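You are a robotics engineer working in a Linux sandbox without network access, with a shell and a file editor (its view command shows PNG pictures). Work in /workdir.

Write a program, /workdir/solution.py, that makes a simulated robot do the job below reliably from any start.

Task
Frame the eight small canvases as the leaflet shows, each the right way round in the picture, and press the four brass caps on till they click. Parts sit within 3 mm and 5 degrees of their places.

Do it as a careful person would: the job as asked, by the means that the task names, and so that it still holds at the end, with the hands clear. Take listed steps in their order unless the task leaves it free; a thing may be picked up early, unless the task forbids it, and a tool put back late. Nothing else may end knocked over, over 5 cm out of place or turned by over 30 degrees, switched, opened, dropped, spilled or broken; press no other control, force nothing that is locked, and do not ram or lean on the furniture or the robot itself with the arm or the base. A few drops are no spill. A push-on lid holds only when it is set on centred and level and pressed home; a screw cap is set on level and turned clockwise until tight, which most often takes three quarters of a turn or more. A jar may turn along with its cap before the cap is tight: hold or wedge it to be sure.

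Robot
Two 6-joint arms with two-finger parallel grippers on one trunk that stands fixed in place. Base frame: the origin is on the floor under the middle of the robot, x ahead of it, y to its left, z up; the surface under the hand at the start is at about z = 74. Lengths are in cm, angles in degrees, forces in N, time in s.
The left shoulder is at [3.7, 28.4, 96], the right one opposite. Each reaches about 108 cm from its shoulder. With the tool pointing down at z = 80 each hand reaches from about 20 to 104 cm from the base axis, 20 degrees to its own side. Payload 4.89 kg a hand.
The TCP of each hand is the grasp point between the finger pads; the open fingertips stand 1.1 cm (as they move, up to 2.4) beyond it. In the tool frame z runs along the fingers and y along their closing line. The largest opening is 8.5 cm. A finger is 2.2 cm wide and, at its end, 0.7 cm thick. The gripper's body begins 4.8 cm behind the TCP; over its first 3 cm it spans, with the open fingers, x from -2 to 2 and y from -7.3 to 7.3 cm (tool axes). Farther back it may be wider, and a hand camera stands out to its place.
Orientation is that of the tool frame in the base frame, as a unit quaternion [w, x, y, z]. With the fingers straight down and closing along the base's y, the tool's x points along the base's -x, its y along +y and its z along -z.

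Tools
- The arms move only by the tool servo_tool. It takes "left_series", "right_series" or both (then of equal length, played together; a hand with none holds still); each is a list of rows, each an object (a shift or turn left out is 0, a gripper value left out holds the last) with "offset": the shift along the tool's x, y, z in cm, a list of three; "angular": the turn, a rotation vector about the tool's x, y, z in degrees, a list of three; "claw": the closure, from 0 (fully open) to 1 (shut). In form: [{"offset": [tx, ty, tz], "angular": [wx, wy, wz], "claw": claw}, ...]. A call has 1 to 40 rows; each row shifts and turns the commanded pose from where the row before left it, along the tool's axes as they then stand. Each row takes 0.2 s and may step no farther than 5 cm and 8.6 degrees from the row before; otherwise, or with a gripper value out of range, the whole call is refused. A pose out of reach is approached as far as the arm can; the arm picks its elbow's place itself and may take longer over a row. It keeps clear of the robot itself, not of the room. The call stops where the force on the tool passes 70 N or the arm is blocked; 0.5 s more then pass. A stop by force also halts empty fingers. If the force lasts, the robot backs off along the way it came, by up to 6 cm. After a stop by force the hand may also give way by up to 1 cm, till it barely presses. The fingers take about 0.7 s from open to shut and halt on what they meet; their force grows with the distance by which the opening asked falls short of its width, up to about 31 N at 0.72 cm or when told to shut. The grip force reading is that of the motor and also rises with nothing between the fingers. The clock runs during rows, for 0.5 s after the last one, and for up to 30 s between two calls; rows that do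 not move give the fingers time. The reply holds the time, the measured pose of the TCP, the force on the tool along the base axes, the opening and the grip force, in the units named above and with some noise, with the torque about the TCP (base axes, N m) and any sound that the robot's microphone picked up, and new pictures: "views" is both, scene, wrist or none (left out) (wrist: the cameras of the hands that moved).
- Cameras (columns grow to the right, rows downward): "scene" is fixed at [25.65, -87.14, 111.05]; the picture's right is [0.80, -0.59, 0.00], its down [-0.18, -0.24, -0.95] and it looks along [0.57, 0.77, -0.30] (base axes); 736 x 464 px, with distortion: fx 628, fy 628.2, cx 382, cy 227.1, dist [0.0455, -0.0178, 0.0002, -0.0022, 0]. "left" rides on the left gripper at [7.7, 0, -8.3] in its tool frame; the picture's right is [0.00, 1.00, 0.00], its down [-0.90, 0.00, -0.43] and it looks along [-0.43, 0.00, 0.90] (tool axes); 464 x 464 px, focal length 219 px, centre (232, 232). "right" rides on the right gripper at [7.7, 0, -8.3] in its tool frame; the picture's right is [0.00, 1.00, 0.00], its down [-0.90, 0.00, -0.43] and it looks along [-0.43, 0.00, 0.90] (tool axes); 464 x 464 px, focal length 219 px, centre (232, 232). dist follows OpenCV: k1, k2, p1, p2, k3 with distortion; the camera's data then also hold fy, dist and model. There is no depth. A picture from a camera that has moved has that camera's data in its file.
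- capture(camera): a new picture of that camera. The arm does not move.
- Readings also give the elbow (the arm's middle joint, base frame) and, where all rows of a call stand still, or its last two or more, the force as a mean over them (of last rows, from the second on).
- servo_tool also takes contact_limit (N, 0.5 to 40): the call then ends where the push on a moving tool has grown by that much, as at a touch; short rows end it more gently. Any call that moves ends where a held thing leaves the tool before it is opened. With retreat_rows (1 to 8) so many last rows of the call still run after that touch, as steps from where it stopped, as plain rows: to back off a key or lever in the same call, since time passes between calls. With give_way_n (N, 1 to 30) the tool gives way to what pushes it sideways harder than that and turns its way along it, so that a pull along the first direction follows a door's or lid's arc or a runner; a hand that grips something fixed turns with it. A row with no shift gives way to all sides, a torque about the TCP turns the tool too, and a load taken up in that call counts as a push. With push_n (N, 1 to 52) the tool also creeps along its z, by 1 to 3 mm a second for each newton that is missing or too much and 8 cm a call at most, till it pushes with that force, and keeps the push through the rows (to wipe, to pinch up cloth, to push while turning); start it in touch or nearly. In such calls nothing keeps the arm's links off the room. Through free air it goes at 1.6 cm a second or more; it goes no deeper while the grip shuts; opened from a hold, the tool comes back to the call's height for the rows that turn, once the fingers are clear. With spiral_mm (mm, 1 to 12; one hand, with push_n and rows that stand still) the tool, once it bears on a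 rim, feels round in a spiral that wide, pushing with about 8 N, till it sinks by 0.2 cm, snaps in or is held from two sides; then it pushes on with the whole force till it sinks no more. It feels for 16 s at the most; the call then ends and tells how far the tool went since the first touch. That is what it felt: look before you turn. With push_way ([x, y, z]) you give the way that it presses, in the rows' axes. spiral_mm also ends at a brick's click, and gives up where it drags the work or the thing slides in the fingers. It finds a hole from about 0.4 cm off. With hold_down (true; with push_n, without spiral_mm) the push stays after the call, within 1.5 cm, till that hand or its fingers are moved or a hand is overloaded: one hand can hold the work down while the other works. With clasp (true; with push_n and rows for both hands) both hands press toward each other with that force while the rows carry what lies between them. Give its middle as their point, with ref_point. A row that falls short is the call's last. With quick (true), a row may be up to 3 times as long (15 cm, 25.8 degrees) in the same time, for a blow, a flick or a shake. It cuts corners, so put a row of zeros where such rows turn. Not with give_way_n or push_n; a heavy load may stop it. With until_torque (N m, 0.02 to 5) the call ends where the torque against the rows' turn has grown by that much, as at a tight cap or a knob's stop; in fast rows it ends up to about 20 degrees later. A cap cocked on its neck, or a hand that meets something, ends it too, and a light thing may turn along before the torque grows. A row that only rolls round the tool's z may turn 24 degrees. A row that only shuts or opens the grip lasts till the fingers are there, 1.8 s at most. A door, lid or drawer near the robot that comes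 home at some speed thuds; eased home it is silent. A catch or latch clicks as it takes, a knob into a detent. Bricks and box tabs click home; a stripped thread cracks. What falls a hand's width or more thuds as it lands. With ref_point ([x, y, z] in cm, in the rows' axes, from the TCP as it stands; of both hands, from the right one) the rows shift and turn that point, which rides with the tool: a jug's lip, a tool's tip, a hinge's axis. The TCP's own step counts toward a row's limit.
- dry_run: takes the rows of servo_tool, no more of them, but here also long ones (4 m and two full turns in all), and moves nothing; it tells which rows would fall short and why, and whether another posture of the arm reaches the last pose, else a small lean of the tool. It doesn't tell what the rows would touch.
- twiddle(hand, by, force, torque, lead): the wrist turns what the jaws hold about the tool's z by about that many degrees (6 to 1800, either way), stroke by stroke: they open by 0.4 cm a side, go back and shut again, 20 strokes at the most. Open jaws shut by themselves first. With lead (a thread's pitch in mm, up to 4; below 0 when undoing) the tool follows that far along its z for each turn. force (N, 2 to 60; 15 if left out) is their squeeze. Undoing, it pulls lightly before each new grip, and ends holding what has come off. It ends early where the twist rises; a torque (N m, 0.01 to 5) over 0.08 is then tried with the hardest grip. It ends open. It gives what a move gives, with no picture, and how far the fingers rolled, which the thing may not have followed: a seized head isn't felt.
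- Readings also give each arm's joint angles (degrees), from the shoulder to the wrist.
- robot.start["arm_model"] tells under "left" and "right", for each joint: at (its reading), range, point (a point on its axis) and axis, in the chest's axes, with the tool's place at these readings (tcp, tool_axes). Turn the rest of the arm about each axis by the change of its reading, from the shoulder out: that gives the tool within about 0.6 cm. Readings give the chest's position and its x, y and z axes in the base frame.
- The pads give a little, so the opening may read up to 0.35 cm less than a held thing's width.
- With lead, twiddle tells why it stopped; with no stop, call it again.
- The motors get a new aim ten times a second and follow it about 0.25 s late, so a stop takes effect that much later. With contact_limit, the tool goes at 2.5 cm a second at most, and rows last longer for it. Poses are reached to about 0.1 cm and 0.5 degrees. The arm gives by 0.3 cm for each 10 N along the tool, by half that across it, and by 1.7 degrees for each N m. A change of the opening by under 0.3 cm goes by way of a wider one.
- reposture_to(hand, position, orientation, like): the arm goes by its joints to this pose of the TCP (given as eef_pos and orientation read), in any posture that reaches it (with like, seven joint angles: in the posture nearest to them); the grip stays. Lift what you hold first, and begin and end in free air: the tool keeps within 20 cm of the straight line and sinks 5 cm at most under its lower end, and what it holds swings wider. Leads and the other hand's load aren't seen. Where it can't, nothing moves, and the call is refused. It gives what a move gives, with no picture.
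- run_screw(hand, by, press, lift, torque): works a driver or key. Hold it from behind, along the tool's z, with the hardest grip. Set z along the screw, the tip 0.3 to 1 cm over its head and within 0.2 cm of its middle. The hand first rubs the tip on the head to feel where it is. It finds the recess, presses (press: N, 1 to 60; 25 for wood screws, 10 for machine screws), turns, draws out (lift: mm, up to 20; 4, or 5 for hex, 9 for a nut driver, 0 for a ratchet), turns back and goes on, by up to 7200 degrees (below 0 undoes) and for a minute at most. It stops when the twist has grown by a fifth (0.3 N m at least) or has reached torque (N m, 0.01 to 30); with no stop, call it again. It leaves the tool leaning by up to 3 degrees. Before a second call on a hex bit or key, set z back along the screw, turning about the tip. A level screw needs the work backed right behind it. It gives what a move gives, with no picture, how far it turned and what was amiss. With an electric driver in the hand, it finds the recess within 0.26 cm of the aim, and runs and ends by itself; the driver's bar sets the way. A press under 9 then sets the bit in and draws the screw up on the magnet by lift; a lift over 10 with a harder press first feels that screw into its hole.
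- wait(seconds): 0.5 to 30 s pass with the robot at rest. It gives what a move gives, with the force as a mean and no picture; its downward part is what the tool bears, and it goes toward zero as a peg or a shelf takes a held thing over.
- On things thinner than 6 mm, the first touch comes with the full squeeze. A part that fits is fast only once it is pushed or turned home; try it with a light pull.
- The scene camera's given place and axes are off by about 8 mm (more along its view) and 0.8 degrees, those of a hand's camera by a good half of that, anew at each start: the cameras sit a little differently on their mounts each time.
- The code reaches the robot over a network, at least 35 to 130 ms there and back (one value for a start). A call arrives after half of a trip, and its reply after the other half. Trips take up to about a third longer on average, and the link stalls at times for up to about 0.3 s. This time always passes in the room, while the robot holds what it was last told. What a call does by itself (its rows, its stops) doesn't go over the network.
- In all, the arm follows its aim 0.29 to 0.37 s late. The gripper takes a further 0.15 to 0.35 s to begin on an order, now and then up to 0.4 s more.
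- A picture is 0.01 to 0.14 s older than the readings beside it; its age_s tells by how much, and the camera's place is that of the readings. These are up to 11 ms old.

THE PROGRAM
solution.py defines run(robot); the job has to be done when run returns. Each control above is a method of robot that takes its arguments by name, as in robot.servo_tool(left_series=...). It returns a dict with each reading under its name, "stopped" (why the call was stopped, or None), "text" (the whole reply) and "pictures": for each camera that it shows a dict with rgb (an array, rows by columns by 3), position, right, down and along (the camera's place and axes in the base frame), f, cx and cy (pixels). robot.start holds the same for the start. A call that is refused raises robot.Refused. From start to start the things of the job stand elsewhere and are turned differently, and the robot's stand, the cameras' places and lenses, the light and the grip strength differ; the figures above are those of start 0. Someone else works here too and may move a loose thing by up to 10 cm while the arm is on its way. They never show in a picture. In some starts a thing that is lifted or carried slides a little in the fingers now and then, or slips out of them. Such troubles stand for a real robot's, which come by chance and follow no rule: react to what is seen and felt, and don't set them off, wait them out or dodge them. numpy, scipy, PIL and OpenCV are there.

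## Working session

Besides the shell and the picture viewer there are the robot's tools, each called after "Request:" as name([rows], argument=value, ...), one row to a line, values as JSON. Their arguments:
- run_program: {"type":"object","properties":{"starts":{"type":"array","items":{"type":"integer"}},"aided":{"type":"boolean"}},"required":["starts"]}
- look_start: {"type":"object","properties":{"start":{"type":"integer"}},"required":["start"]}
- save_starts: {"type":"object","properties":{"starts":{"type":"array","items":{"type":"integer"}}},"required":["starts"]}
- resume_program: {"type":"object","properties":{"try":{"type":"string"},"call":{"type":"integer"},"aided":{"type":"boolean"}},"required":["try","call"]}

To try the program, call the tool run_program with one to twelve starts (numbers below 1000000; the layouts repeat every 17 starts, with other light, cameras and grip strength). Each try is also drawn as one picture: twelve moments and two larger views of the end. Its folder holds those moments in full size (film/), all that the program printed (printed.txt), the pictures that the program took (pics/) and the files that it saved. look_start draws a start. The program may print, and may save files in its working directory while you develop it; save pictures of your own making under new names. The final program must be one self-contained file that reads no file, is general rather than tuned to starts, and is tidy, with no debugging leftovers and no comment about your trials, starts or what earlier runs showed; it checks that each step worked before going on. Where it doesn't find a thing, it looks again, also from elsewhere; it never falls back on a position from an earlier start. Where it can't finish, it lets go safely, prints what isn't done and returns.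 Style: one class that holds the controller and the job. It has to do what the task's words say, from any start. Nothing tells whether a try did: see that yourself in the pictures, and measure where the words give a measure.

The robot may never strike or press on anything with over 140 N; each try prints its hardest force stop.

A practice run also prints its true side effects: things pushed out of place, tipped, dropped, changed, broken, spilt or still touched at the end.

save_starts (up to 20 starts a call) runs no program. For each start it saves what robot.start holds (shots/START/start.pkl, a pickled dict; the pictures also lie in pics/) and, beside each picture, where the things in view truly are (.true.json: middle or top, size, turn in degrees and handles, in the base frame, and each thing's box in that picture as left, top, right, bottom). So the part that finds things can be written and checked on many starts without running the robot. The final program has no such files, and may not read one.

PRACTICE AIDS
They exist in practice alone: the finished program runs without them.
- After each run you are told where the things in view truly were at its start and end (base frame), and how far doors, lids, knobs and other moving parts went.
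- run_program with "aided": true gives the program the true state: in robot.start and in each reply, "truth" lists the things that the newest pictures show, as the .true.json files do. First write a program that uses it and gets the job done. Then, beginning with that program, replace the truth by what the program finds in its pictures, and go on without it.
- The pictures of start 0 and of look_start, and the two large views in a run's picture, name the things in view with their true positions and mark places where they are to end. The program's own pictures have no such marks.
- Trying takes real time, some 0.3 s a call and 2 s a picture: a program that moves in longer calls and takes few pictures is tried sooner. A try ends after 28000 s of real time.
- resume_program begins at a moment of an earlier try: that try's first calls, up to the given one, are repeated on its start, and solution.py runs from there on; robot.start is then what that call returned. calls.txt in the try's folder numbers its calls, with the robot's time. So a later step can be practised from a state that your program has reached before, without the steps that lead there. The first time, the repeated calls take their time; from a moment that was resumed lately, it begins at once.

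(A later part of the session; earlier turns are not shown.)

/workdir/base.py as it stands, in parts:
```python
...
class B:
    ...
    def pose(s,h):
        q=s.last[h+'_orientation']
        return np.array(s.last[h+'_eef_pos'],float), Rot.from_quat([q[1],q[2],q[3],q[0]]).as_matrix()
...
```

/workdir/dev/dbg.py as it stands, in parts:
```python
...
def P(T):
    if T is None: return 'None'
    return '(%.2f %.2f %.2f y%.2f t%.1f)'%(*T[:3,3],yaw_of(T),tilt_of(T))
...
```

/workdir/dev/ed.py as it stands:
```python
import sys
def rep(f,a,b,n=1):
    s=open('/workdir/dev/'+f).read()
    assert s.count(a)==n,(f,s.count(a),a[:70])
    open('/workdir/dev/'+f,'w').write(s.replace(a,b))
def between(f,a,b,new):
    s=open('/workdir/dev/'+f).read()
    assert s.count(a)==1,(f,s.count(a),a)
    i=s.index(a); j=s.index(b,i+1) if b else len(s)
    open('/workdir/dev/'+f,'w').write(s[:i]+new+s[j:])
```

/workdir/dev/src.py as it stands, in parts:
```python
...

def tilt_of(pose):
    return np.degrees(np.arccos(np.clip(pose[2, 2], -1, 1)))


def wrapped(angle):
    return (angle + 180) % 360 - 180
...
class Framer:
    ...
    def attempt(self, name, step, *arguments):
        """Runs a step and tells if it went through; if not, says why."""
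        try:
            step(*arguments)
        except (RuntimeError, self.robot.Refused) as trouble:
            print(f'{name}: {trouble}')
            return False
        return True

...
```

Request:
run_program(starts=[40,42,43,44,45,46], aided=true)

```text
start 40: the program ran to its end; ended at 764 s after 368 calls; force stops 0; side effects: none; picture: runs/028_start40/film.png
truly, at the start (base frame, cm): backing board middle [78.3, 0.6, 76.2], turned 93.0 degrees; blue mini canvas middle [92.9, 49.5, 74.8], turned 44.0 degrees; yellow mini canvas middle [69.0, 24.4, 74.8], turned 94.0 degrees; orange mini canvas middle [94.6, 31.6, 74.8], turned 132.0 degrees; purple mini canvas middle [79.5, 23.7, 74.8], turned 86.0 degrees; teal mini canvas middle [93.5, 22.2, 74.8], turned -82.0 degrees; green mini canvas middle [69.6, 47.0, 74.8], turned -140.0 degrees; brown mini canvas middle [73.4, 36.6, 74.8], turned 97.0 degrees; red mini canvas middle [82.3, 34.7, 74.8], turned -171.0 degrees; long frame rail middle [80.3, -21.0, 75.2], turned -2.0 degrees; long frame rail middle [85.8, -27.9, 75.2], turned 2.0 degrees; short frame rail middle [74.8, -33.0, 75.2], turned -2.0 degrees; short frame rail middle [78.4, -49.1, 75.2], turned 5.0 degrees; corner cap middle [85.6, -39.3, 74.8], turned -66.0 degrees; corner cap middle [101.6, -41.8, 74.8], turned -122.0 degrees; corner cap middle [89.4, -32.8, 74.8], turned -111.0 degrees
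truly, at the end (base frame, cm): backing board middle [76.3, -1.9, 76.2], turned 90.0 degrees; blue mini canvas middle [80.7, 7.6, 75.9], turned -90.0 degrees; yellow mini canvas middle [80.8, 1.2, 75.9], turned -90.0 degrees; orange mini canvas middle [80.7, -5.2, 75.9], turned -90.0 degrees; purple mini canvas middle [80.7, -11.6, 75.9], turned -90.0 degrees; teal mini canvas middle [71.8, 7.8, 75.9], turned -90.0 degrees; green mini canvas middle [71.8, 1.2, 75.9], turned -90.0 degrees; brown mini canvas middle [71.8, -5.2, 75.9], turned -90.0 degrees; red mini canvas middle [71.7, -11.5, 75.9], turned -90.0 degrees; long frame rail middle [86.8, -2.0, 76.3], turned 90.0 degrees; long frame rail middle [65.7, -1.9, 76.3], turned 90.0 degrees; short frame rail middle [76.1, -16.5, 76.3], turned 0.0 degrees; short frame rail middle [76.3, 12.6, 76.3], turned 0.0 degrees; corner cap middle [86.7, -16.4, 78.4], turned -50.0 degrees; corner cap middle [65.6, -16.3, 78.4], turned -104.0 degrees; corner cap middle [86.9, 12.5, 78.4], turned -108.0 degrees
red: it slipped out of the fingers
The picture is framed and all four caps clicked.

start 42: the program ran to its end; ended at 788 s after 385 calls; force stops 0; side effects: none; picture: runs/028_start42/film.png
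truly, at the start (base frame, cm): backing board middle [83.3, -2.2, 76.2], turned -94.0 degrees; blue mini canvas middle [81.6, 41.7, 74.8], turned 75.0 degrees; yellow mini canvas middle [69.8, 22.5, 74.8], turned 86.0 degrees; orange mini canvas middle [94.2, 31.5, 74.8], turned -55.0 degrees; purple mini canvas middle [80.7, 18.5, 74.8], turned 90.0 degrees; teal mini canvas middle [97.3, 18.8, 74.8], turned -93.0 degrees; green mini canvas middle [71.3, 39.6, 74.8], turned -9.0 degrees; brown mini canvas middle [67.1, 29.6, 74.8], turned 91.0 degrees; red mini canvas middle [80.4, 30.5, 74.8], turned 150.0 degrees; long frame rail middle [82.0, -21.5, 75.2], turned 1.0 degrees; long frame rail middle [81.1, -27.0, 75.2], turned 0.0 degrees; short frame rail middle [78.1, -34.0, 75.2], turned 7.0 degrees; short frame rail middle [86.1, -50.2, 75.2], turned 8.0 degrees; corner cap middle [99.7, -25.7, 74.8], turned -89.0 degrees; corner cap middle [96.3, -36.7, 74.8], turned 0.0 degrees; corner cap middle [107.2, -36.1, 74.8], turned -180.0 degrees
truly, at the end (base frame, cm): backing board middle [76.2, -2.6, 76.2], turned -91.0 degrees; blue mini canvas middle [80.8, 7.0, 75.9], turned -91.0 degrees; yellow mini canvas middle [80.7, 0.5, 75.9], turned -91.0 degrees; orange mini canvas middle [80.6, -5.8, 75.9], turned -91.0 degrees; purple mini canvas middle [80.6, -12.3, 75.9], turned -91.0 degrees; teal mini canvas middle [71.9, 7.1, 75.9], turned -91.0 degrees; green mini canvas middle [71.8, 0.6, 75.9], turned -91.0 degrees; brown mini canvas middle [71.7, -5.8, 75.9], turned -91.0 degrees; red mini canvas middle [71.6, -12.3, 75.9], turned -91.0 degrees; long frame rail middle [86.8, -2.8, 76.3], turned 89.0 degrees; long frame rail middle [65.6, -2.5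, 76.3], turned 89.0 degrees; short frame rail middle [76.0, -17.1, 76.3], turned -1.0 degrees; short frame rail middle [76.3, 11.9, 76.3], turned -1.0 degrees; corner cap middle [65.8, 11.9, 78.4], turned -55.0 degrees; corner cap middle [65.4, -17.0, 78.4], turned 30.0 degrees; corner cap middle [86.9, 11.7, 78.4], turned -150.0 degrees
orange: it slipped out of the fingers
teal: it slipped out of the fingers
The picture is framed and all four caps clicked.

start 43: the program ran to its end; ended at 685 s after 343 calls; force stops 0; side effects: none; picture: runs/028_start43/film.png
truly, at the start (base frame, cm): backing board middle [79.8, 13.5, 76.2], turned -88.0 degrees; blue mini canvas middle [93.8, 57.6, 74.8], turned 46.0 degrees; yellow mini canvas middle [69.6, 35.6, 74.8], turned -73.0 degrees; orange mini canvas middle [96.9, 45.7, 74.8], turned 100.0 degrees; purple mini canvas middle [79.4, 37.2, 74.8], turned -5.0 degrees; teal mini canvas middle [95.5, 35.3, 74.8], turned -82.0 degrees; green mini canvas middle [75.0, 68.4, 74.8], turned 31.0 degrees; brown mini canvas middle [69.8, 49.3, 74.8], turned 78.0 degrees; red mini canvas middle [81.3, 49.9, 74.8], turned -59.0 degrees; long frame rail middle [81.1, -6.8, 75.2], turned 1.0 degrees; long frame rail middle [86.9, -11.2, 75.2], turned 0.0 degrees; short frame rail middle [74.7, -16.3, 75.2], turned -3.0 degrees; short frame rail middle [74.2, -34.1, 75.2], turned -83.0 degrees; corner cap middle [89.8, -18.7, 74.8], turned -64.0 degrees; corner cap middle [85.8, -28.3, 74.8], turned 14.0 degrees; corner cap middle [105.3, -9.9, 74.8], turned -158.0 degrees
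truly, at the end (base frame, cm): backing board middle [75.9, 12.9, 76.2], turned -88.0 degrees; blue mini canvas middle [80.1, 22.6, 75.9], turned -88.0 degrees; yellow mini canvas middle [80.2, 16.2, 75.9], turned -88.0 degrees; orange mini canvas middle [80.5, 9.8, 75.9], turned -88.0 degrees; purple mini canvas middle [80.7, 3.4, 75.9], turned -88.0 degrees; teal mini canvas middle [71.2, 22.3, 75.9], turned -89.0 degrees; green mini canvas middle [71.4, 15.8, 75.9], turned -88.0 degrees; brown mini canvas middle [71.6, 9.5, 75.9], turned -88.0 degrees; red mini canvas middle [71.8, 3.1, 75.9], turned -88.0 degrees; long frame rail middle [65.3, 12.5, 76.3], turned 92.0 degrees; long frame rail middle [86.6, 13.3, 76.3], turned -88.0 degrees; short frame rail middle [76.4, -1.7, 76.3], turned 2.0 degrees; short frame rail middle [75.4, 27.4, 76.3], turned 2.0 degrees; corner cap middle [87.0, -1.2, 78.4], turned -50.0 degrees; corner cap middle [65.9, -1.9, 78.4], turned 37.0 degrees; corner cap middle [86.0, 27.7, 78.4], turned -46.0 degrees
The picture is framed and all four caps clicked.

start 44: the program ran to its end; ended at 708 s after 351 calls; force stops 0; side effects: none; picture: runs/028_start44/film.png
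truly, at the start (base frame, cm): backing board middle [84.7, 8.7, 76.2], turned 100.0 degrees; blue mini canvas middle [87.0, 56.1, 74.8], turned -146.0 degrees; yellow mini canvas middle [65.6, 30.9, 74.8], turned 172.0 degrees; orange mini canvas middle [95.3, 41.5, 74.8], turned 5.0 degrees; purple mini canvas middle [82.1, 32.5, 74.8], turned 168.0 degrees; teal mini canvas middle [95.6, 31.6, 74.8], turned -106.0 degrees; green mini canvas middle [74.6, 58.1, 74.8], turned -18.0 degrees; brown mini canvas middle [72.0, 45.6, 74.8], turned -3.0 degrees; red mini canvas middle [85.5, 43.7, 74.8], turned -96.0 degrees; long frame rail middle [90.2, -12.5, 75.2], turned 1.0 degrees; long frame rail middle [78.9, -17.8, 75.2], turned -5.0 degrees; short frame rail middle [106.1, -33.9, 75.2], turned 82.0 degrees; short frame rail middle [80.4, -32.4, 75.2], turned 135.0 degrees; corner cap middle [96.9, -21.6, 74.8], turned -98.0 degrees; corner cap middle [96.2, -40.1, 74.8], turned 97.0 degrees; corner cap middle [100.8, -20.7, 74.8], turned -160.0 degrees
truly, at the end (base frame, cm): backing board middle [80.0, -15.1, 76.2], turned 95.0 degrees; blue mini canvas middle [83.6, -5.0, 75.9], turned -85.0 degrees; yellow mini canvas middle [84.1, -11.4, 75.9], turned -85.0 degrees; orange mini canvas middle [84.7, -17.9, 75.9], turned -84.0 degrees; purple mini canvas middle [85.3, -24.3, 75.9], turned -85.0 degrees; teal mini canvas middle [74.8, -5.8, 75.9], turned -85.0 degrees; green mini canvas middle [75.4, -12.2, 75.9], turned -85.0 degrees; brown mini canvas middle [75.9, -18.6, 75.9], turned -85.0 degrees; red mini canvas middle [76.4, -24.9, 75.9], turned -85.0 degrees; long frame rail middle [69.5, -15.9, 76.3], turned -85.0 degrees; long frame rail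 middle [90.5, -14.1, 76.3], turned -85.0 degrees; short frame rail middle [78.7, -0.6, 76.3], turned 5.0 degrees; short frame rail middle [81.3, -29.4, 76.3], turned -175.0 degrees; corner cap middle [91.8, -28.5, 78.4], turned -103.0 degrees; corner cap middle [70.8, -30.4, 78.4], turned 106.0 degrees; corner cap middle [89.3, 0.3, 78.4], turned -149.0 degrees
The picture is framed and all four caps clicked.

start 45: the program ran to its end; ended at 720 s after 370 calls; force stops 0; side effects: none; picture: runs/028_start45/film.png
truly, at the start (base frame, cm): backing board middle [83.8, 7.0, 76.2], turned -88.0 degrees; blue mini canvas middle [89.2, 50.2, 74.8], turned -34.0 degrees; yellow mini canvas middle [70.1, 29.1, 74.8], turned 95.0 degrees; orange mini canvas middle [91.1, 38.2, 74.8], turned -54.0 degrees; purple mini canvas middle [81.8, 28.3, 74.8], turned 98.0 degrees; teal mini canvas middle [94.6, 28.8, 74.8], turned -107.0 degrees; green mini canvas middle [75.4, 46.3, 74.8], turned -76.0 degrees; brown mini canvas middle [67.0, 36.5, 74.8], turned 88.0 degrees; red mini canvas middle [79.2, 37.4, 74.8], turned -71.0 degrees; long frame rail middle [84.7, -15.4, 75.2], turned 5.0 degrees; long frame rail middle [80.7, -21.2, 75.2], turned -4.0 degrees; short frame rail middle [102.6, -40.9, 75.2], turned 3.0 degrees; short frame rail middle [78.0, -45.6, 75.2], turned -19.0 degrees; corner cap middle [104.2, -24.5, 74.8], turned -81.0 degrees; corner cap middle [83.3, -27.8, 74.8], turned -11.0 degrees; corner cap middle [89.9, -29.8, 74.8], turned -59.0 degrees
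truly, at the end (base frame, cm): backing board middle [75.8, 4.6, 76.2], turned -87.0 degrees; blue mini canvas middle [79.8, 14.4, 75.9], turned -87.0 degrees; yellow mini canvas middle [80.1, 8.0, 75.9], turned -87.0 degrees; orange mini canvas middle [80.4, 1.6, 75.9], turned -87.0 degrees; purple mini canvas middle [80.8, -4.8, 75.9], turned -87.0 degrees; teal mini canvas middle [70.9, 14.0, 75.9], turned -87.0 degrees; green mini canvas middle [71.1, 7.6, 75.9], turned -87.0 degrees; brown mini canvas middle [71.4, 1.3, 75.9], turned -87.0 degrees; red mini canvas middle [71.8, -5.2, 75.9], turned -87.0 degrees; long frame rail middle [86.4, 5.1, 76.3], turned 93.0 degrees; long frame rail middle [65.2, 4.1, 76.3], turned 93.0 degrees; short frame rail middle [76.5, -9.9, 76.3], turned 3.0 degrees; short frame rail middle [75.1, 19.1, 76.3], turned 3.0 degrees
brown: it slipped out of the fingers
The picture is framed and all four caps clicked.

start 46: the program ran to its end; ended at 665 s after 337 calls; force stops 0; side effects: none; picture: runs/028_start46/film.png
truly, at the start (base frame, cm): backing board middle [86.0, 3.3, 76.2], turned 95.0 degrees; blue mini canvas middle [77.2, 47.4, 74.8], turned -18.0 degrees; yellow mini canvas middle [68.9, 25.2, 74.8], turned 95.0 degrees; orange mini canvas middle [90.5, 43.0, 74.8], turned 82.0 degrees; purple mini canvas middle [79.4, 26.7, 74.8], turned -110.0 degrees; teal mini canvas middle [98.1, 25.8, 74.8], turned -77.0 degrees; green mini canvas middle [80.3, 61.4, 74.8], turned -25.0 degrees; brown mini canvas middle [67.2, 34.5, 74.8], turned 88.0 degrees; red mini canvas middle [78.4, 37.4, 74.8], turned -109.0 degrees; long frame rail middle [80.5, -16.8, 75.2], turned -3.0 degrees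; long frame rail middle [78.6, -22.5, 75.2], turned -5.0 degrees; short frame rail middle [78.1, -29.4, 75.2], turned 3.0 degrees; short frame rail middle [73.8, -44.5, 75.2], turned 113.0 degrees; corner cap middle [98.1, -25.3, 74.8], turned 92.0 degrees; corner cap middle [103.2, -26.9, 74.8], turned -166.0 degrees; corner cap middle [97.8, -35.3, 74.8], turned 24.0 degrees
truly, at the end (base frame, cm): backing board middle [75.9, 2.6, 76.2], turned 92.0 degrees; blue mini canvas middle [80.0, 12.4, 75.9], turned -88.0 degrees; yellow mini canvas middle [80.3, 5.9, 75.9], turned -88.0 degrees; orange mini canvas middle [80.5, -0.5, 75.9], turned -88.0 degrees; purple mini canvas middle [80.6, -6.9, 75.9], turned -88.0 degrees; teal mini canvas middle [71.2, 12.1, 75.9], turned -89.0 degrees; green mini canvas middle [71.3, 5.6, 75.9], turned -89.0 degrees; brown mini canvas middle [71.6, -0.7, 75.9], turned -88.0 degrees; red mini canvas middle [71.7, -7.1, 75.9], turned -88.0 degrees; long frame rail middle [86.5, 3.0, 76.3], turned -88.0 degrees; long frame rail middle [65.3, 2.3, 76.3], turned 92.0 degrees; short frame rail middle [75.5, 17.1, 76.3], turned 2.0 degrees; short frame rail middle [76.3, -11.9, 76.3], turned -178.0 degrees; corner cap middle [86.0, 17.3, 78.4], turned 134.0 degrees; corner cap middle [86.9, -11.6, 78.4], turned -158.0 degrees; corner cap middle [65.8, -12.2, 78.4], turned 64.0 degrees
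The picture is framed and all four caps clicked.
```

```bash
cd /workdir/dev; mkdir -p bak/v028; cp a_head.py b_geo.py c_vis.py d_ctl.py e_job.py src.py bak/v028/
python - <<'E'
import ast,re,collections
s=open('src.py').read()
t=ast.parse(s)
names=[]
for n in ast.walk(t):
    if isinstance(n,ast.FunctionDef): names.append(n.name)
for n in t.body:
    if isinstance(n,ast.Assign): names+= [x.id for x in n.targets]
for n in names:
    c=len(re.findall(r'\b'+n+r'\b',s))
    if c<2: print('unused',n)
attrs=collections.Counter((n.attr,type(n.ctx).__name__) for n in ast.walk(t) if isinstance(n,ast.Attribute))
for (a,c) in attrs:
    if c=='Store' and (a,'Load') not in attrs: print('stored only',a)
for n in ast.walk(t):
    if isinstance(n,ast.Call) and getattr(n.func,'id','')=='SimpleNamespace':
        for k in n.keywords:
            if (k.arg,'Load') not in attrs: print('field never read',k.arg)
for f in ast.walk(t):
    if isinstance(f,ast.FunctionDef):
        st={n.id for n in ast.walk(f) if isinstance(n,ast.Name) and isinstance(n.ctx,ast.Store)}|{a.arg for a in f.args.args}
        ld={n.id for n in ast.walk(f) if isinstance(n,ast.Name) and isinstance(n.ctx,ast.Load)}
        u=st-ld-{'_','self'}
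        if u: print(f.name,u)
E
python -m pyflakes src.py 2>&1 | head; cat dbg.py | head -120; cat sum.sh
```

```text
unused tilt_of
unused run
unused __init__
python3.13: No module named pyflakes
"""dev wrapper: logs what the Framer does"""
import os; os.environ['OMP_NUM_THREADS']='1'; os.environ['OPENBLAS_NUM_THREADS']='1'
import sys,pickle,time,traceback,copy
import src
from src import *
def P(T):
    if T is None: return 'None'
    return '(%.2f %.2f %.2f y%.2f t%.1f)'%(*T[:3,3],yaw_of(T),tilt_of(T))
def V(v): return '['+' '.join(('%.2f'%x).replace('-0.00','0').replace('0.00','0').replace('0.','.') if abs(x)<10 else '%.1f'%x for x in v)+']'
class Dbg(Framer):
    def __init__(s,robot):
        s.f=open('log.txt','w',buffering=1); s.n=0; s.nv=0; s.views=[]; s.depth=0; s.t0=time.time()
        super().__init__(robot)
        me=s
        def w(thing,start,*a,**k):
            r=fit_model(thing,start,*a,**k)
            if me.loud and not(r.support>.85 and abs(step_between(start,r.pose)[:3]).max()<.08 and abs(step_between(start,r.pose)[3:]).max()<.3): me.log('    fit','brush' if len(a)>4 and a[4] is brush_terms else '',thing.name,'v%d'%a[0][0].id,'r%d'%thing.roll,'sup %.2f'%r.support,'n',r.seen,'d',V(step_between(start,r.pose)))
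            return r
        src.fit_model=w
        s.loud=False
    def log(s,*a): print('%4.0f #%d'%(s.reading['t'],s.n),*a,file=s.f)
    def truth(s,part):
        T=[t for t in s.reading.get('truth') or [] if t['name'].split()[0]==part.name.split()[0] or (part.name=='cap' and 'cap' in t['name']) or (part.name=='board' and 'board' in t['name'])]
        if not T or part.pose is None: return ''
        t=min(T,key=lambda t:np.hypot(*(np.array(t['centre'][:2])-part.pose[:2,3]))); return 'TRUE %s z%.1f y%s t%s'%(t['centre'][:2],t['foot_top_z'][0],t['yaw'],t['tilt'])
    def servo(s,hand,poses,gap=None,still=0,**k):
        s.n+=(len(poses)+still+39)//40
        try: return super().servo(hand,poses,gap,still,**k)
        except RuntimeError as e:
            s.log('  servo raised',e,s.reading['stopped'],'gap',s.gap(hand)); raise
        finally:
            L=s.reading
            extra=[l[:330] for l in L['text'].split('\n') if l and not l.startswith(('t:','left_','right_','chest','left joints','right joints','truth'))]
            err=step_between(poses[-1],s.tool(hand)) if poses else np.zeros(6)
            if ('contact_limit' in k and s.held) or 'push_n' in k or extra or abs(err[:3]).max()>.5 or gap==0 or abs(err[3:]).max()>1:
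                s.log('  servo',*['%s%s'%(a[0],b) for a,b in k.items() if a not in('views','push_way')],'left %.2f'%(s.tool(hand)[2,3]-poses[-1][2,3]) if poses else '','err',V(err),'F',V(L.get(hand+'_mean force',L[hand+'_wrist_force'])),'T',V(L[hand+'_torque']),'gap',s.gap(hand),*['TOUCH' if 'as much as' in e else e.replace('the commanded pose is now the measured one','').replace('tool went since the first touch','went').replace('it sank and bears again, or is held from two sides','sank') for e in extra])
    def view(s,hand,pic):
        v=super().view(hand,pic); v.id=s.nv; s.nv+=1
        d={k:x for k,x in vars(v).items() if k not in('image','clear')}; d.update(rgb=np.array(pic['rgb']),white=s.white[hand],call=s.n,truth=s.reading.get('truth'),things=[(t.name,t.pose,t.place) for t in [s.board]+s.parts],rolls=[t.roll for t in [s.board]+s.parts],held=s.held and (s.parts.index(s.held.part) if False else [i for i,p in enumerate(s.parts) if p is s.held.part][0],s.held.seat,s.held.part.faces))
        os.makedirs('views',exist_ok=True); pickle.dump(d,open('views/%03d.pkl'%v.id,'wb'))
        return v
    def state(s): return {k:v for k,v in vars(s).items() if k in('mount','white','working','held','table','standing','board','parts','aim','arms')}
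    def calibrate(s,h):
        r=super().calibrate(h); s.log('calib',h,r,V(step_between(np.eye(4),s.mount[h])),P(s.board.pose),s.truth(s.board)); return r
    def take_stock(s):
        super().take_stock(); s.log('stock; standing',len(s.standing),'missing',[p.name for p in s.parts if p.pose is None]); s.loud=True
        pickle.dump(s.state(),open('stock.pkl','wb'))
    def board_station(s):
        r=super().board_station(); s.log('station',P(s.board.pose),'->',P(r)); return r
    def plan(s,part):
        t=time.time(); r=super().plan(part); s.log('plan',part.name,P(part.pose),r.hand,r.grip.style,'place',P(r.place),'spot',P(r.spot),'%.1fs'%(time.time()-t)); return r
    def search(s,t,*a):
        s.log('SEARCH',t.name,P(t.pose),s.truth(t)); r=super().search(t,*a); s.log('found',t.name,'roll',t.roll,P(t.pose),s.truth(t)); return r
    def find(s,thing,views,starts,fallen=False):
        s.rank={}; loud,s.loud=s.loud,False
        r=super().find(thing,views,starts,fallen); s.loud=loud
        if fallen: s.log('  rank',thing.name,'v%d'%views[0].id,r,*['%s:%.2f'%kv for kv in sorted(s.rank.items(),key=lambda kv:-kv[1])[:4]])
        return r
    def check(s,thing,start,views,slack=LYING):
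        r=super().check(thing,start,views,slack)
        if r and hasattr(s,'rank') and (slack is LYING or r.pose[2,3]>TABLE+.6):
            k='r%d%s%s'%(thing.roll,'/%d'%(round(yaw_of(r.pose)/45)*45%360) if thing.roll==90 else '','^' if r.pose[2,3]>TABLE+.3 else ''); s.rank[k]=max(s.rank.get(k,0),r.support)
        return r
    def grasp(s,part,hand,grip):
        if grip.style=='deep': s.log('RESCUE',part.name,hand,'cost %.1f'%grip.cost,P(part.pose),s.truth(part))
        return super().grasp(part,hand,grip)
    def let_go(s,*a,**k):
        p=s.held.part; s.log('let go',P(inverse(s.board.pose)@p.pose)); r=super().let_go(*a,**k); s.log('released',p.name,P(p.pose),s.truth(p),'board',P(s.board.pose)); return r
    def attempt(s,name,step,*a):
        s.log('=====',name); pickle.dump(s.state(),open('state_%d.pkl'%s.n,'wb'))
        def st(*a):
            try: step(*a)
            except Exception as e: s.log('TROUBLE',repr(e)); raise
        return super().attempt(name,st,*a)
    def seat_rail(s,tool,entry):
        s.steps=[]; r=super().seat_rail(tool,entry); s.log('  rail',r,' '.join(s.steps)); s.steps=None; return r
    def move(s,hand,goal,*a,**k):
        r=super().move(hand,goal,*a,**k)
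        if getattr(s,'steps',None) is not None: s.steps.append('%.2f:%.2f/%.1f'%(s.held.part.pose[2,3]-TABLE-BOARD[2],s.reading[hand+'_torque']@goal[:3,1],s.reading[hand+'_wrist_force'][2]))
        return r
    def gauge(s,v):
        b=s.held.seat; super().gauge(v); d=step_between(b,s.held.seat)
        if abs(d[:3]).max()>.1 or abs(d[3:]).max()>.7: s.log('  GAUGE',V(d),P(s.held.part.pose),s.truth(s.held.part))
def run(robot):
    d=Dbg(robot)
    try:
        import exp; getattr(exp,'go',lambda d:d.work())(d)
    except Exception: d.log(traceback.format_exc()); print(traceback.format_exc()[-200:])
    d.log('END real %.0fs cpu %.0fs'%(time.time()-d.t0,time.process_time()))
#!/bin/sh
# short digest of run logs
for d in /workdir/runs/$1_start${2:-*}; do echo "## $d"; grep -E 'TROUBLE|RESCUE|GIVEUP|DROP|MARGIN|SEARCH|found|GAUGE|rail False|station|stock|Traceback|END|heard: [^s]|left the|out of reach|spot \(|calib . False|Error' $d/log.txt | sed 's/ err \[[^]]*\]//; s/ t0.0//g; s/ 74.00//g' | cut -c1-${3:-200}; done
```

View /workdir/runs/028_start44/film.png

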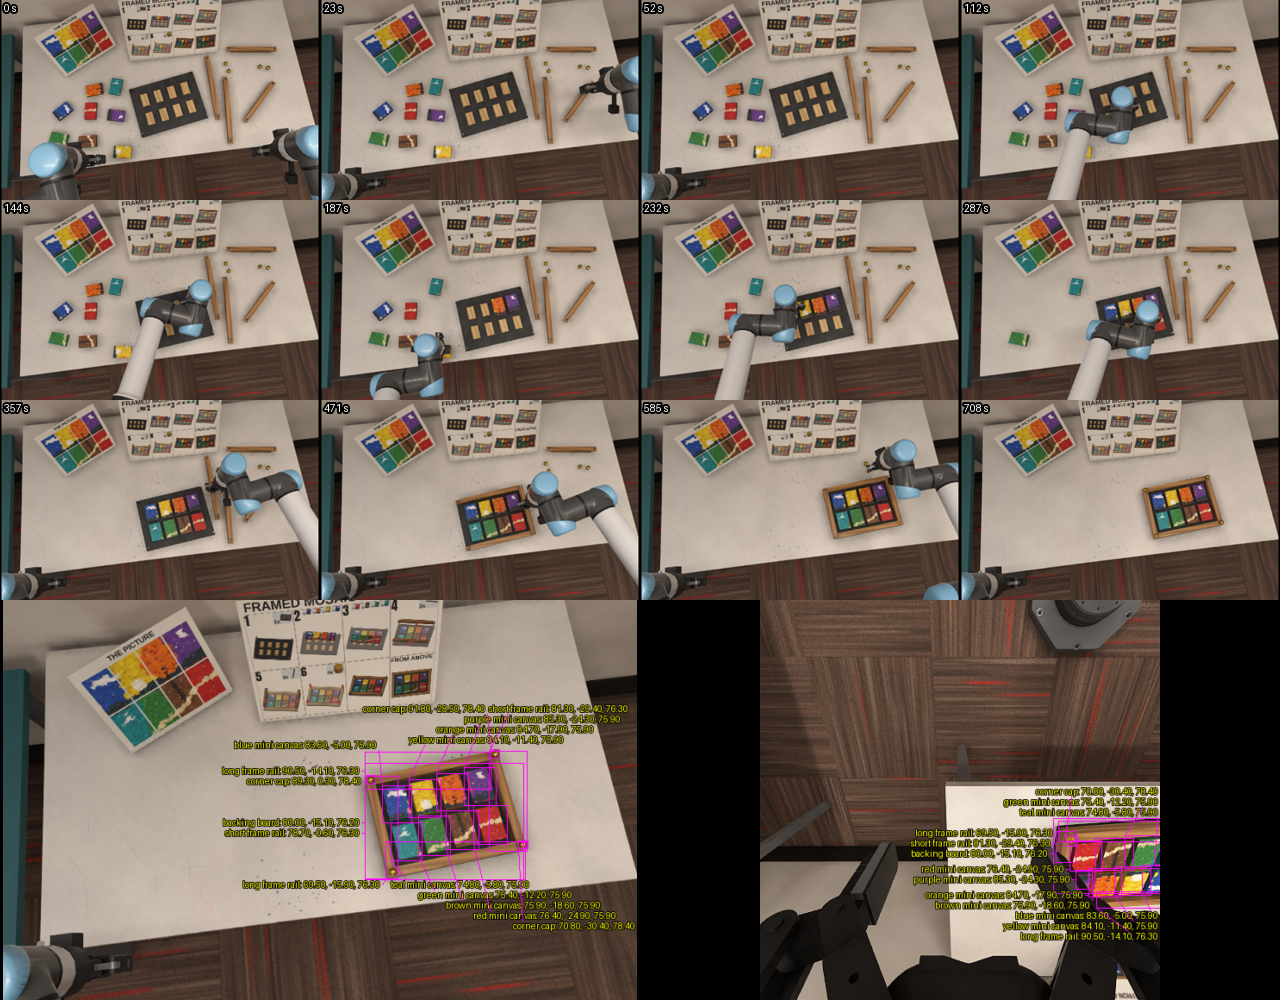

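```bash
cd /workdir/dev; python - <<'E'
from ed import *
rep('b_geo.py','''def tilt_of(pose):
    return np.degrees(np.arccos(np.clip(pose[2, 2], -1, 1)))


''','')
rep('dbg.py','def P(T):','def tilt_of(pose): return np.degrees(np.arccos(np.clip(pose[2, 2], -1, 1)))\ndef P(T):')
rep('e_job.py','except (RuntimeError, self.robot.Refused) as trouble','except (RuntimeError, ValueError, self.robot.Refused) as trouble')
E
sh mk.sh; python -c "import src,dbg"; cp /workdir/solution.py stub.py; cp src.py /workdir/solution.py; sh sum.sh 028 '*' 130 | grep -v stock | head -70
```

```text
## /workdir/runs/028_start40
  73 #27 station (78.33 0.55 y-86.64) -> (76.33 -1.45 y-90.64)
 121 #34 station (76.27 -1.32 y-90.29) -> (76.27 -1.32 y-90.29)
 267 #102   servo raised it slipped out of the fingers stopped in row 8 (left hand): the held thing left the tool; the commanded p
 267 #102   servo left -0.05 F [-.40 1.10 -.70] T [-.14 .03 -.02] gap 0.0 stopped in row 8 (left hand): the held thing left the to
 267 #102 TROUBLE RuntimeError('it slipped out of the fingers')
 270 #104 SEARCH red (77.08 12.40 y-131.78) TRUE [81.4, 30.8] z74.0 y-164.0 t0
 318 #122 found red roll 0 (81.43 30.83 y-164.49) TRUE [81.4, 30.8] z74.0 y-164.0 t0
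 497 #215   GAUGE [-.04 .02 .12 0 0 -.19] (80.31 -20.94 74.10 y177.88 t0.1) TRUE [80.3, -20.9] z74.0 y-2.0 t0
 504 #218   GAUGE [-.06 -.01 .14 0 -.12 .03] (90.33 -1.88 79.39 y-90.13) TRUE [90.3, -2.0] z79.1 y90.0 t0
 520 #231   rail False 3.51:0.07/1.3 3.15:-0.11/-0.7 3.09:-0.09/0.3 2.96:-0.07/0.8 2.86:-0.10/0.0
 553 #252   GAUGE [-.05 .01 .11 0 0 -.04] (74.80 -33.02 74.11 y177.93) TRUE [74.8, -33.0] z74.0 y-2.0 t0
 597 #284   GAUGE [.02 -.01 .14 0 0 .01] (78.47 -49.16 74.14 y5.13) TRUE [78.4, -49.2] z74.0 y5.0 t0
 764 #368 END real 1141s cpu 84s
## /workdir/runs/028_start42
  72 #27 station (83.34 -2.27 y-94.55) -> (76.34 -2.27 y-90.55)
 120 #34 station (76.28 -2.39 y-90.75) -> (76.28 -2.39 y-90.75)
 140 #42   GAUGE [0 .02 -.60 .12 0 0] (80.74 -11.91 76.22 y-90.86) TRUE [80.7, -11.9] z76.2 y-91.0 t1
 179 #61   servo raised it slipped out of the fingers stopped in row 9 (left hand): the held thing left the tool; the commanded po
 179 #61   servo left 0.01 F [-.90 -.50 .30] T [-.01 .01 0] gap 0.0 stopped in row 9 (left hand): the held thing left the tool; 
 179 #61 TROUBLE RuntimeError('it slipped out of the fingers')
 181 #63 SEARCH orange (81.15 -4.90 y-90.43) TRUE [87.0, 12.0] z77.2 y-74.0 t0
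 226 #80 found orange roll 0 (87.02 12.03 77.22 y-74.31 t0.7) TRUE [87.0, 12.0] z77.2 y-74.0 t0
 277 #104   GAUGE [0 -.04 -.52 .04 0 0] (80.66 0.84 76.22 y-90.98 t0.2) TRUE [80.7, 0.8] z76.2 y-91.0 t0
 433 #179   servo raised it slipped out of the fingers stopped in row 7 (left hand): the held thing left the tool; the commanded p
 433 #179   servo left -0.03 F [.50 1.70 -1.10] T [-.10 .07 -.03] gap 0.01 stopped in row 7 (left hand): the held thing left the t
 433 #179 TROUBLE RuntimeError('it slipped out of the fingers')
 435 #181 SEARCH teal (79.83 10.84 y-91.27) TRUE [96.2, 18.2] z74.0 y-93.0 t0
 441 #184 found teal roll 0 (96.17 18.16 y-93.15) TRUE [96.2, 18.2] z74.0 y-93.0 t0
 540 #242   rail False 3.38:0.10/-0.7 3.35:-0.02/-0.3 3.13:0.07/-0.6 2.96:0.04/-1.4 2.82:0.06/-1.1
 549 #249   rail False 3.43:0.05/-1.5 3.35:0.17/-0.1 3.31:0.22/4.0
 557 #256   rail False 3.42:0.04/-0.7 3.33:0.14/0.9 3.28:0.20/2.6
 788 #385 END real 1223s cpu 91s
## /workdir/runs/028_start43
  70 #27 station (79.78 13.54 y-88.54) -> (75.78 13.54 y-88.54)
 118 #34 station (75.89 13.53 y-88.41) -> (75.89 13.53 y-88.41)
 365 #161   GAUGE [.01 -.02 .13 0 0 -.07] (81.17 -6.77 74.13 y0.61 t0.3) TRUE [81.1, -6.7] z74.0 y1.0 t0
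 404 #183   GAUGE [.01 -.03 .15 0 0 -.26] (86.93 -11.23 74.17 y0.03 t0.2) TRUE [86.9, -11.2] z74.0 y0.0 t0
 452 #214   rail False 2.46:0.22/1.6
 460 #221   rail False 2.29:0.03/-1.0 2.22:0.07/0.9 2.13:0.21/3.5
 614 #312 plan cap (105.32 -9.85 y0.15) right (0, -36, 0) place None spot (75.00 -9.00 y0.00) 0.9s
 685 #343 END real 1044s cpu 80s
## /workdir/runs/028_start44
  71 #27 station (84.72 8.69 y-80.11) -> (77.72 6.69 y-84.11)
 119 #34 station (77.81 6.83 y-83.32) -> (77.81 6.83 y-83.32)
 364 #161   GAUGE [.03 -.02 .20 0 0 -.11] (90.20 -12.50 74.19 y0.50 t0.3) TRUE [90.2, -12.5] z74.0 y1.0 t0
 405 #185   GAUGE [.01 .02 .16 0 0 -.07] (78.89 -17.81 74.16 y174.78) TRUE [78.9, -17.8] z74.0 y-5.0 t0
 443 #207   GAUGE [-.02 .01 .10 0 0 0] (80.45 -32.37 74.10 y134.93) TRUE [80.5, -32.3] z74.0 y135.0 t0
 471 #230 station (77.84 6.41 y-83.30) -> (79.84 -13.59 y-87.30)
 492 #237 station (79.15 -7.57 y-83.30) -> (80.15 -15.57 y-83.30)
 510 #244 station (80.02 -15.06 y-84.61) -> (80.02 -15.06 y-84.61)
 510 #244 plan short rail (106.18 -33.87 y82.27) right (0, 0, 22) place None spot (90.00 -48.00 y180.00) 0.8s
 524 #250   GAUGE [-.04 .15 -.06 0 0 -.16] (106.03 -33.87 73.97 y82.04) TRUE [106.0, -33.8] z74.0 y82.0 t4
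 548 #264   GAUGE [.02 -.01 .13 0 0 -.16] (90.09 -48.00 74.12 y-0.25 t0.5) TRUE [90.1, -48.0] z74.0 y0.0 t0
 708 #351 END real 1151s cpu 91s
## /workdir/runs/028_start45
  70 #27 station (83.76 6.98 y-87.47) -> (75.76 4.98 y-87.47)
 119 #34 station (75.82 5.03 y-87.18) -> (75.82 5.03 y-87.18)
 293 #121   servo raised it slipped out of the fingers stopped in row 12 (left hand): the held thing left the tool; the commanded 
 293 #121   servo left -0.01 F [-.90 .10 .60] T [-.08 -.04 0] gap 0.05 stopped in row 12 (left hand): the held thing left the tool
 293 #121 TROUBLE RuntimeError('it slipped out of the fingers')
 296 #123 SEARCH brown (69.10 21.17 y11.28) TRUE [68.1, 28.2] z74.0 y46.0 t0
 302 #126 found brown roll 0 (68.10 28.22 y46.16) TRUE [68.1, 28.2] z74.0 y46.0 t0
 357 #154   GAUGE [0 0 -.45 .19 0 0] (71.12 8.11 76.37 y-87.52 t0.2) TRUE [71.1, 8.1] z76.3 y-88.0 t0
 383 #169   GAUGE [0 .09 -.42 4.47 0 0] (71.05 14.12 76.56 y-87.40 t4.2) TRUE [70.9, 14.1] z76.3 y-87.0 t4
 415 #186   GAUGE [.04 0 -.11 0 -1.69 -.13] (68.72 4.29 79.15 y-87.47 t2.0) TRUE [68.7, 4.3] z78.4 y92.0 t2
 431 #200   rail False 3.47:-0.01/-0.7 3.32:0.02/-0.5 3.11:-0.03/-0.6 2.94:-0.13/-0.4 2.86:-0.11/0.3
 463 #220   GAUGE [.02 -.03 .13 0 0 -.14] (84.70 -15.31 74.13 y4.77 t0.1) TRUE [84.7, -15.3] z74.0 y5.0 t0
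 479 #231   rail False 3.50:0.05/-1.5 3.36:0.02/-1.0 3.14:0.14/-0.3 3.01:0.04/-0.8 2.93:0.04/0.7
 511 #251   GAUGE [-.01 -.01 .11 0 0 .32] (102.61 -41.05 74.12 y2.61 t0.2) TRUE [102.6, -41.0] z74.0 y3.0 t0
```

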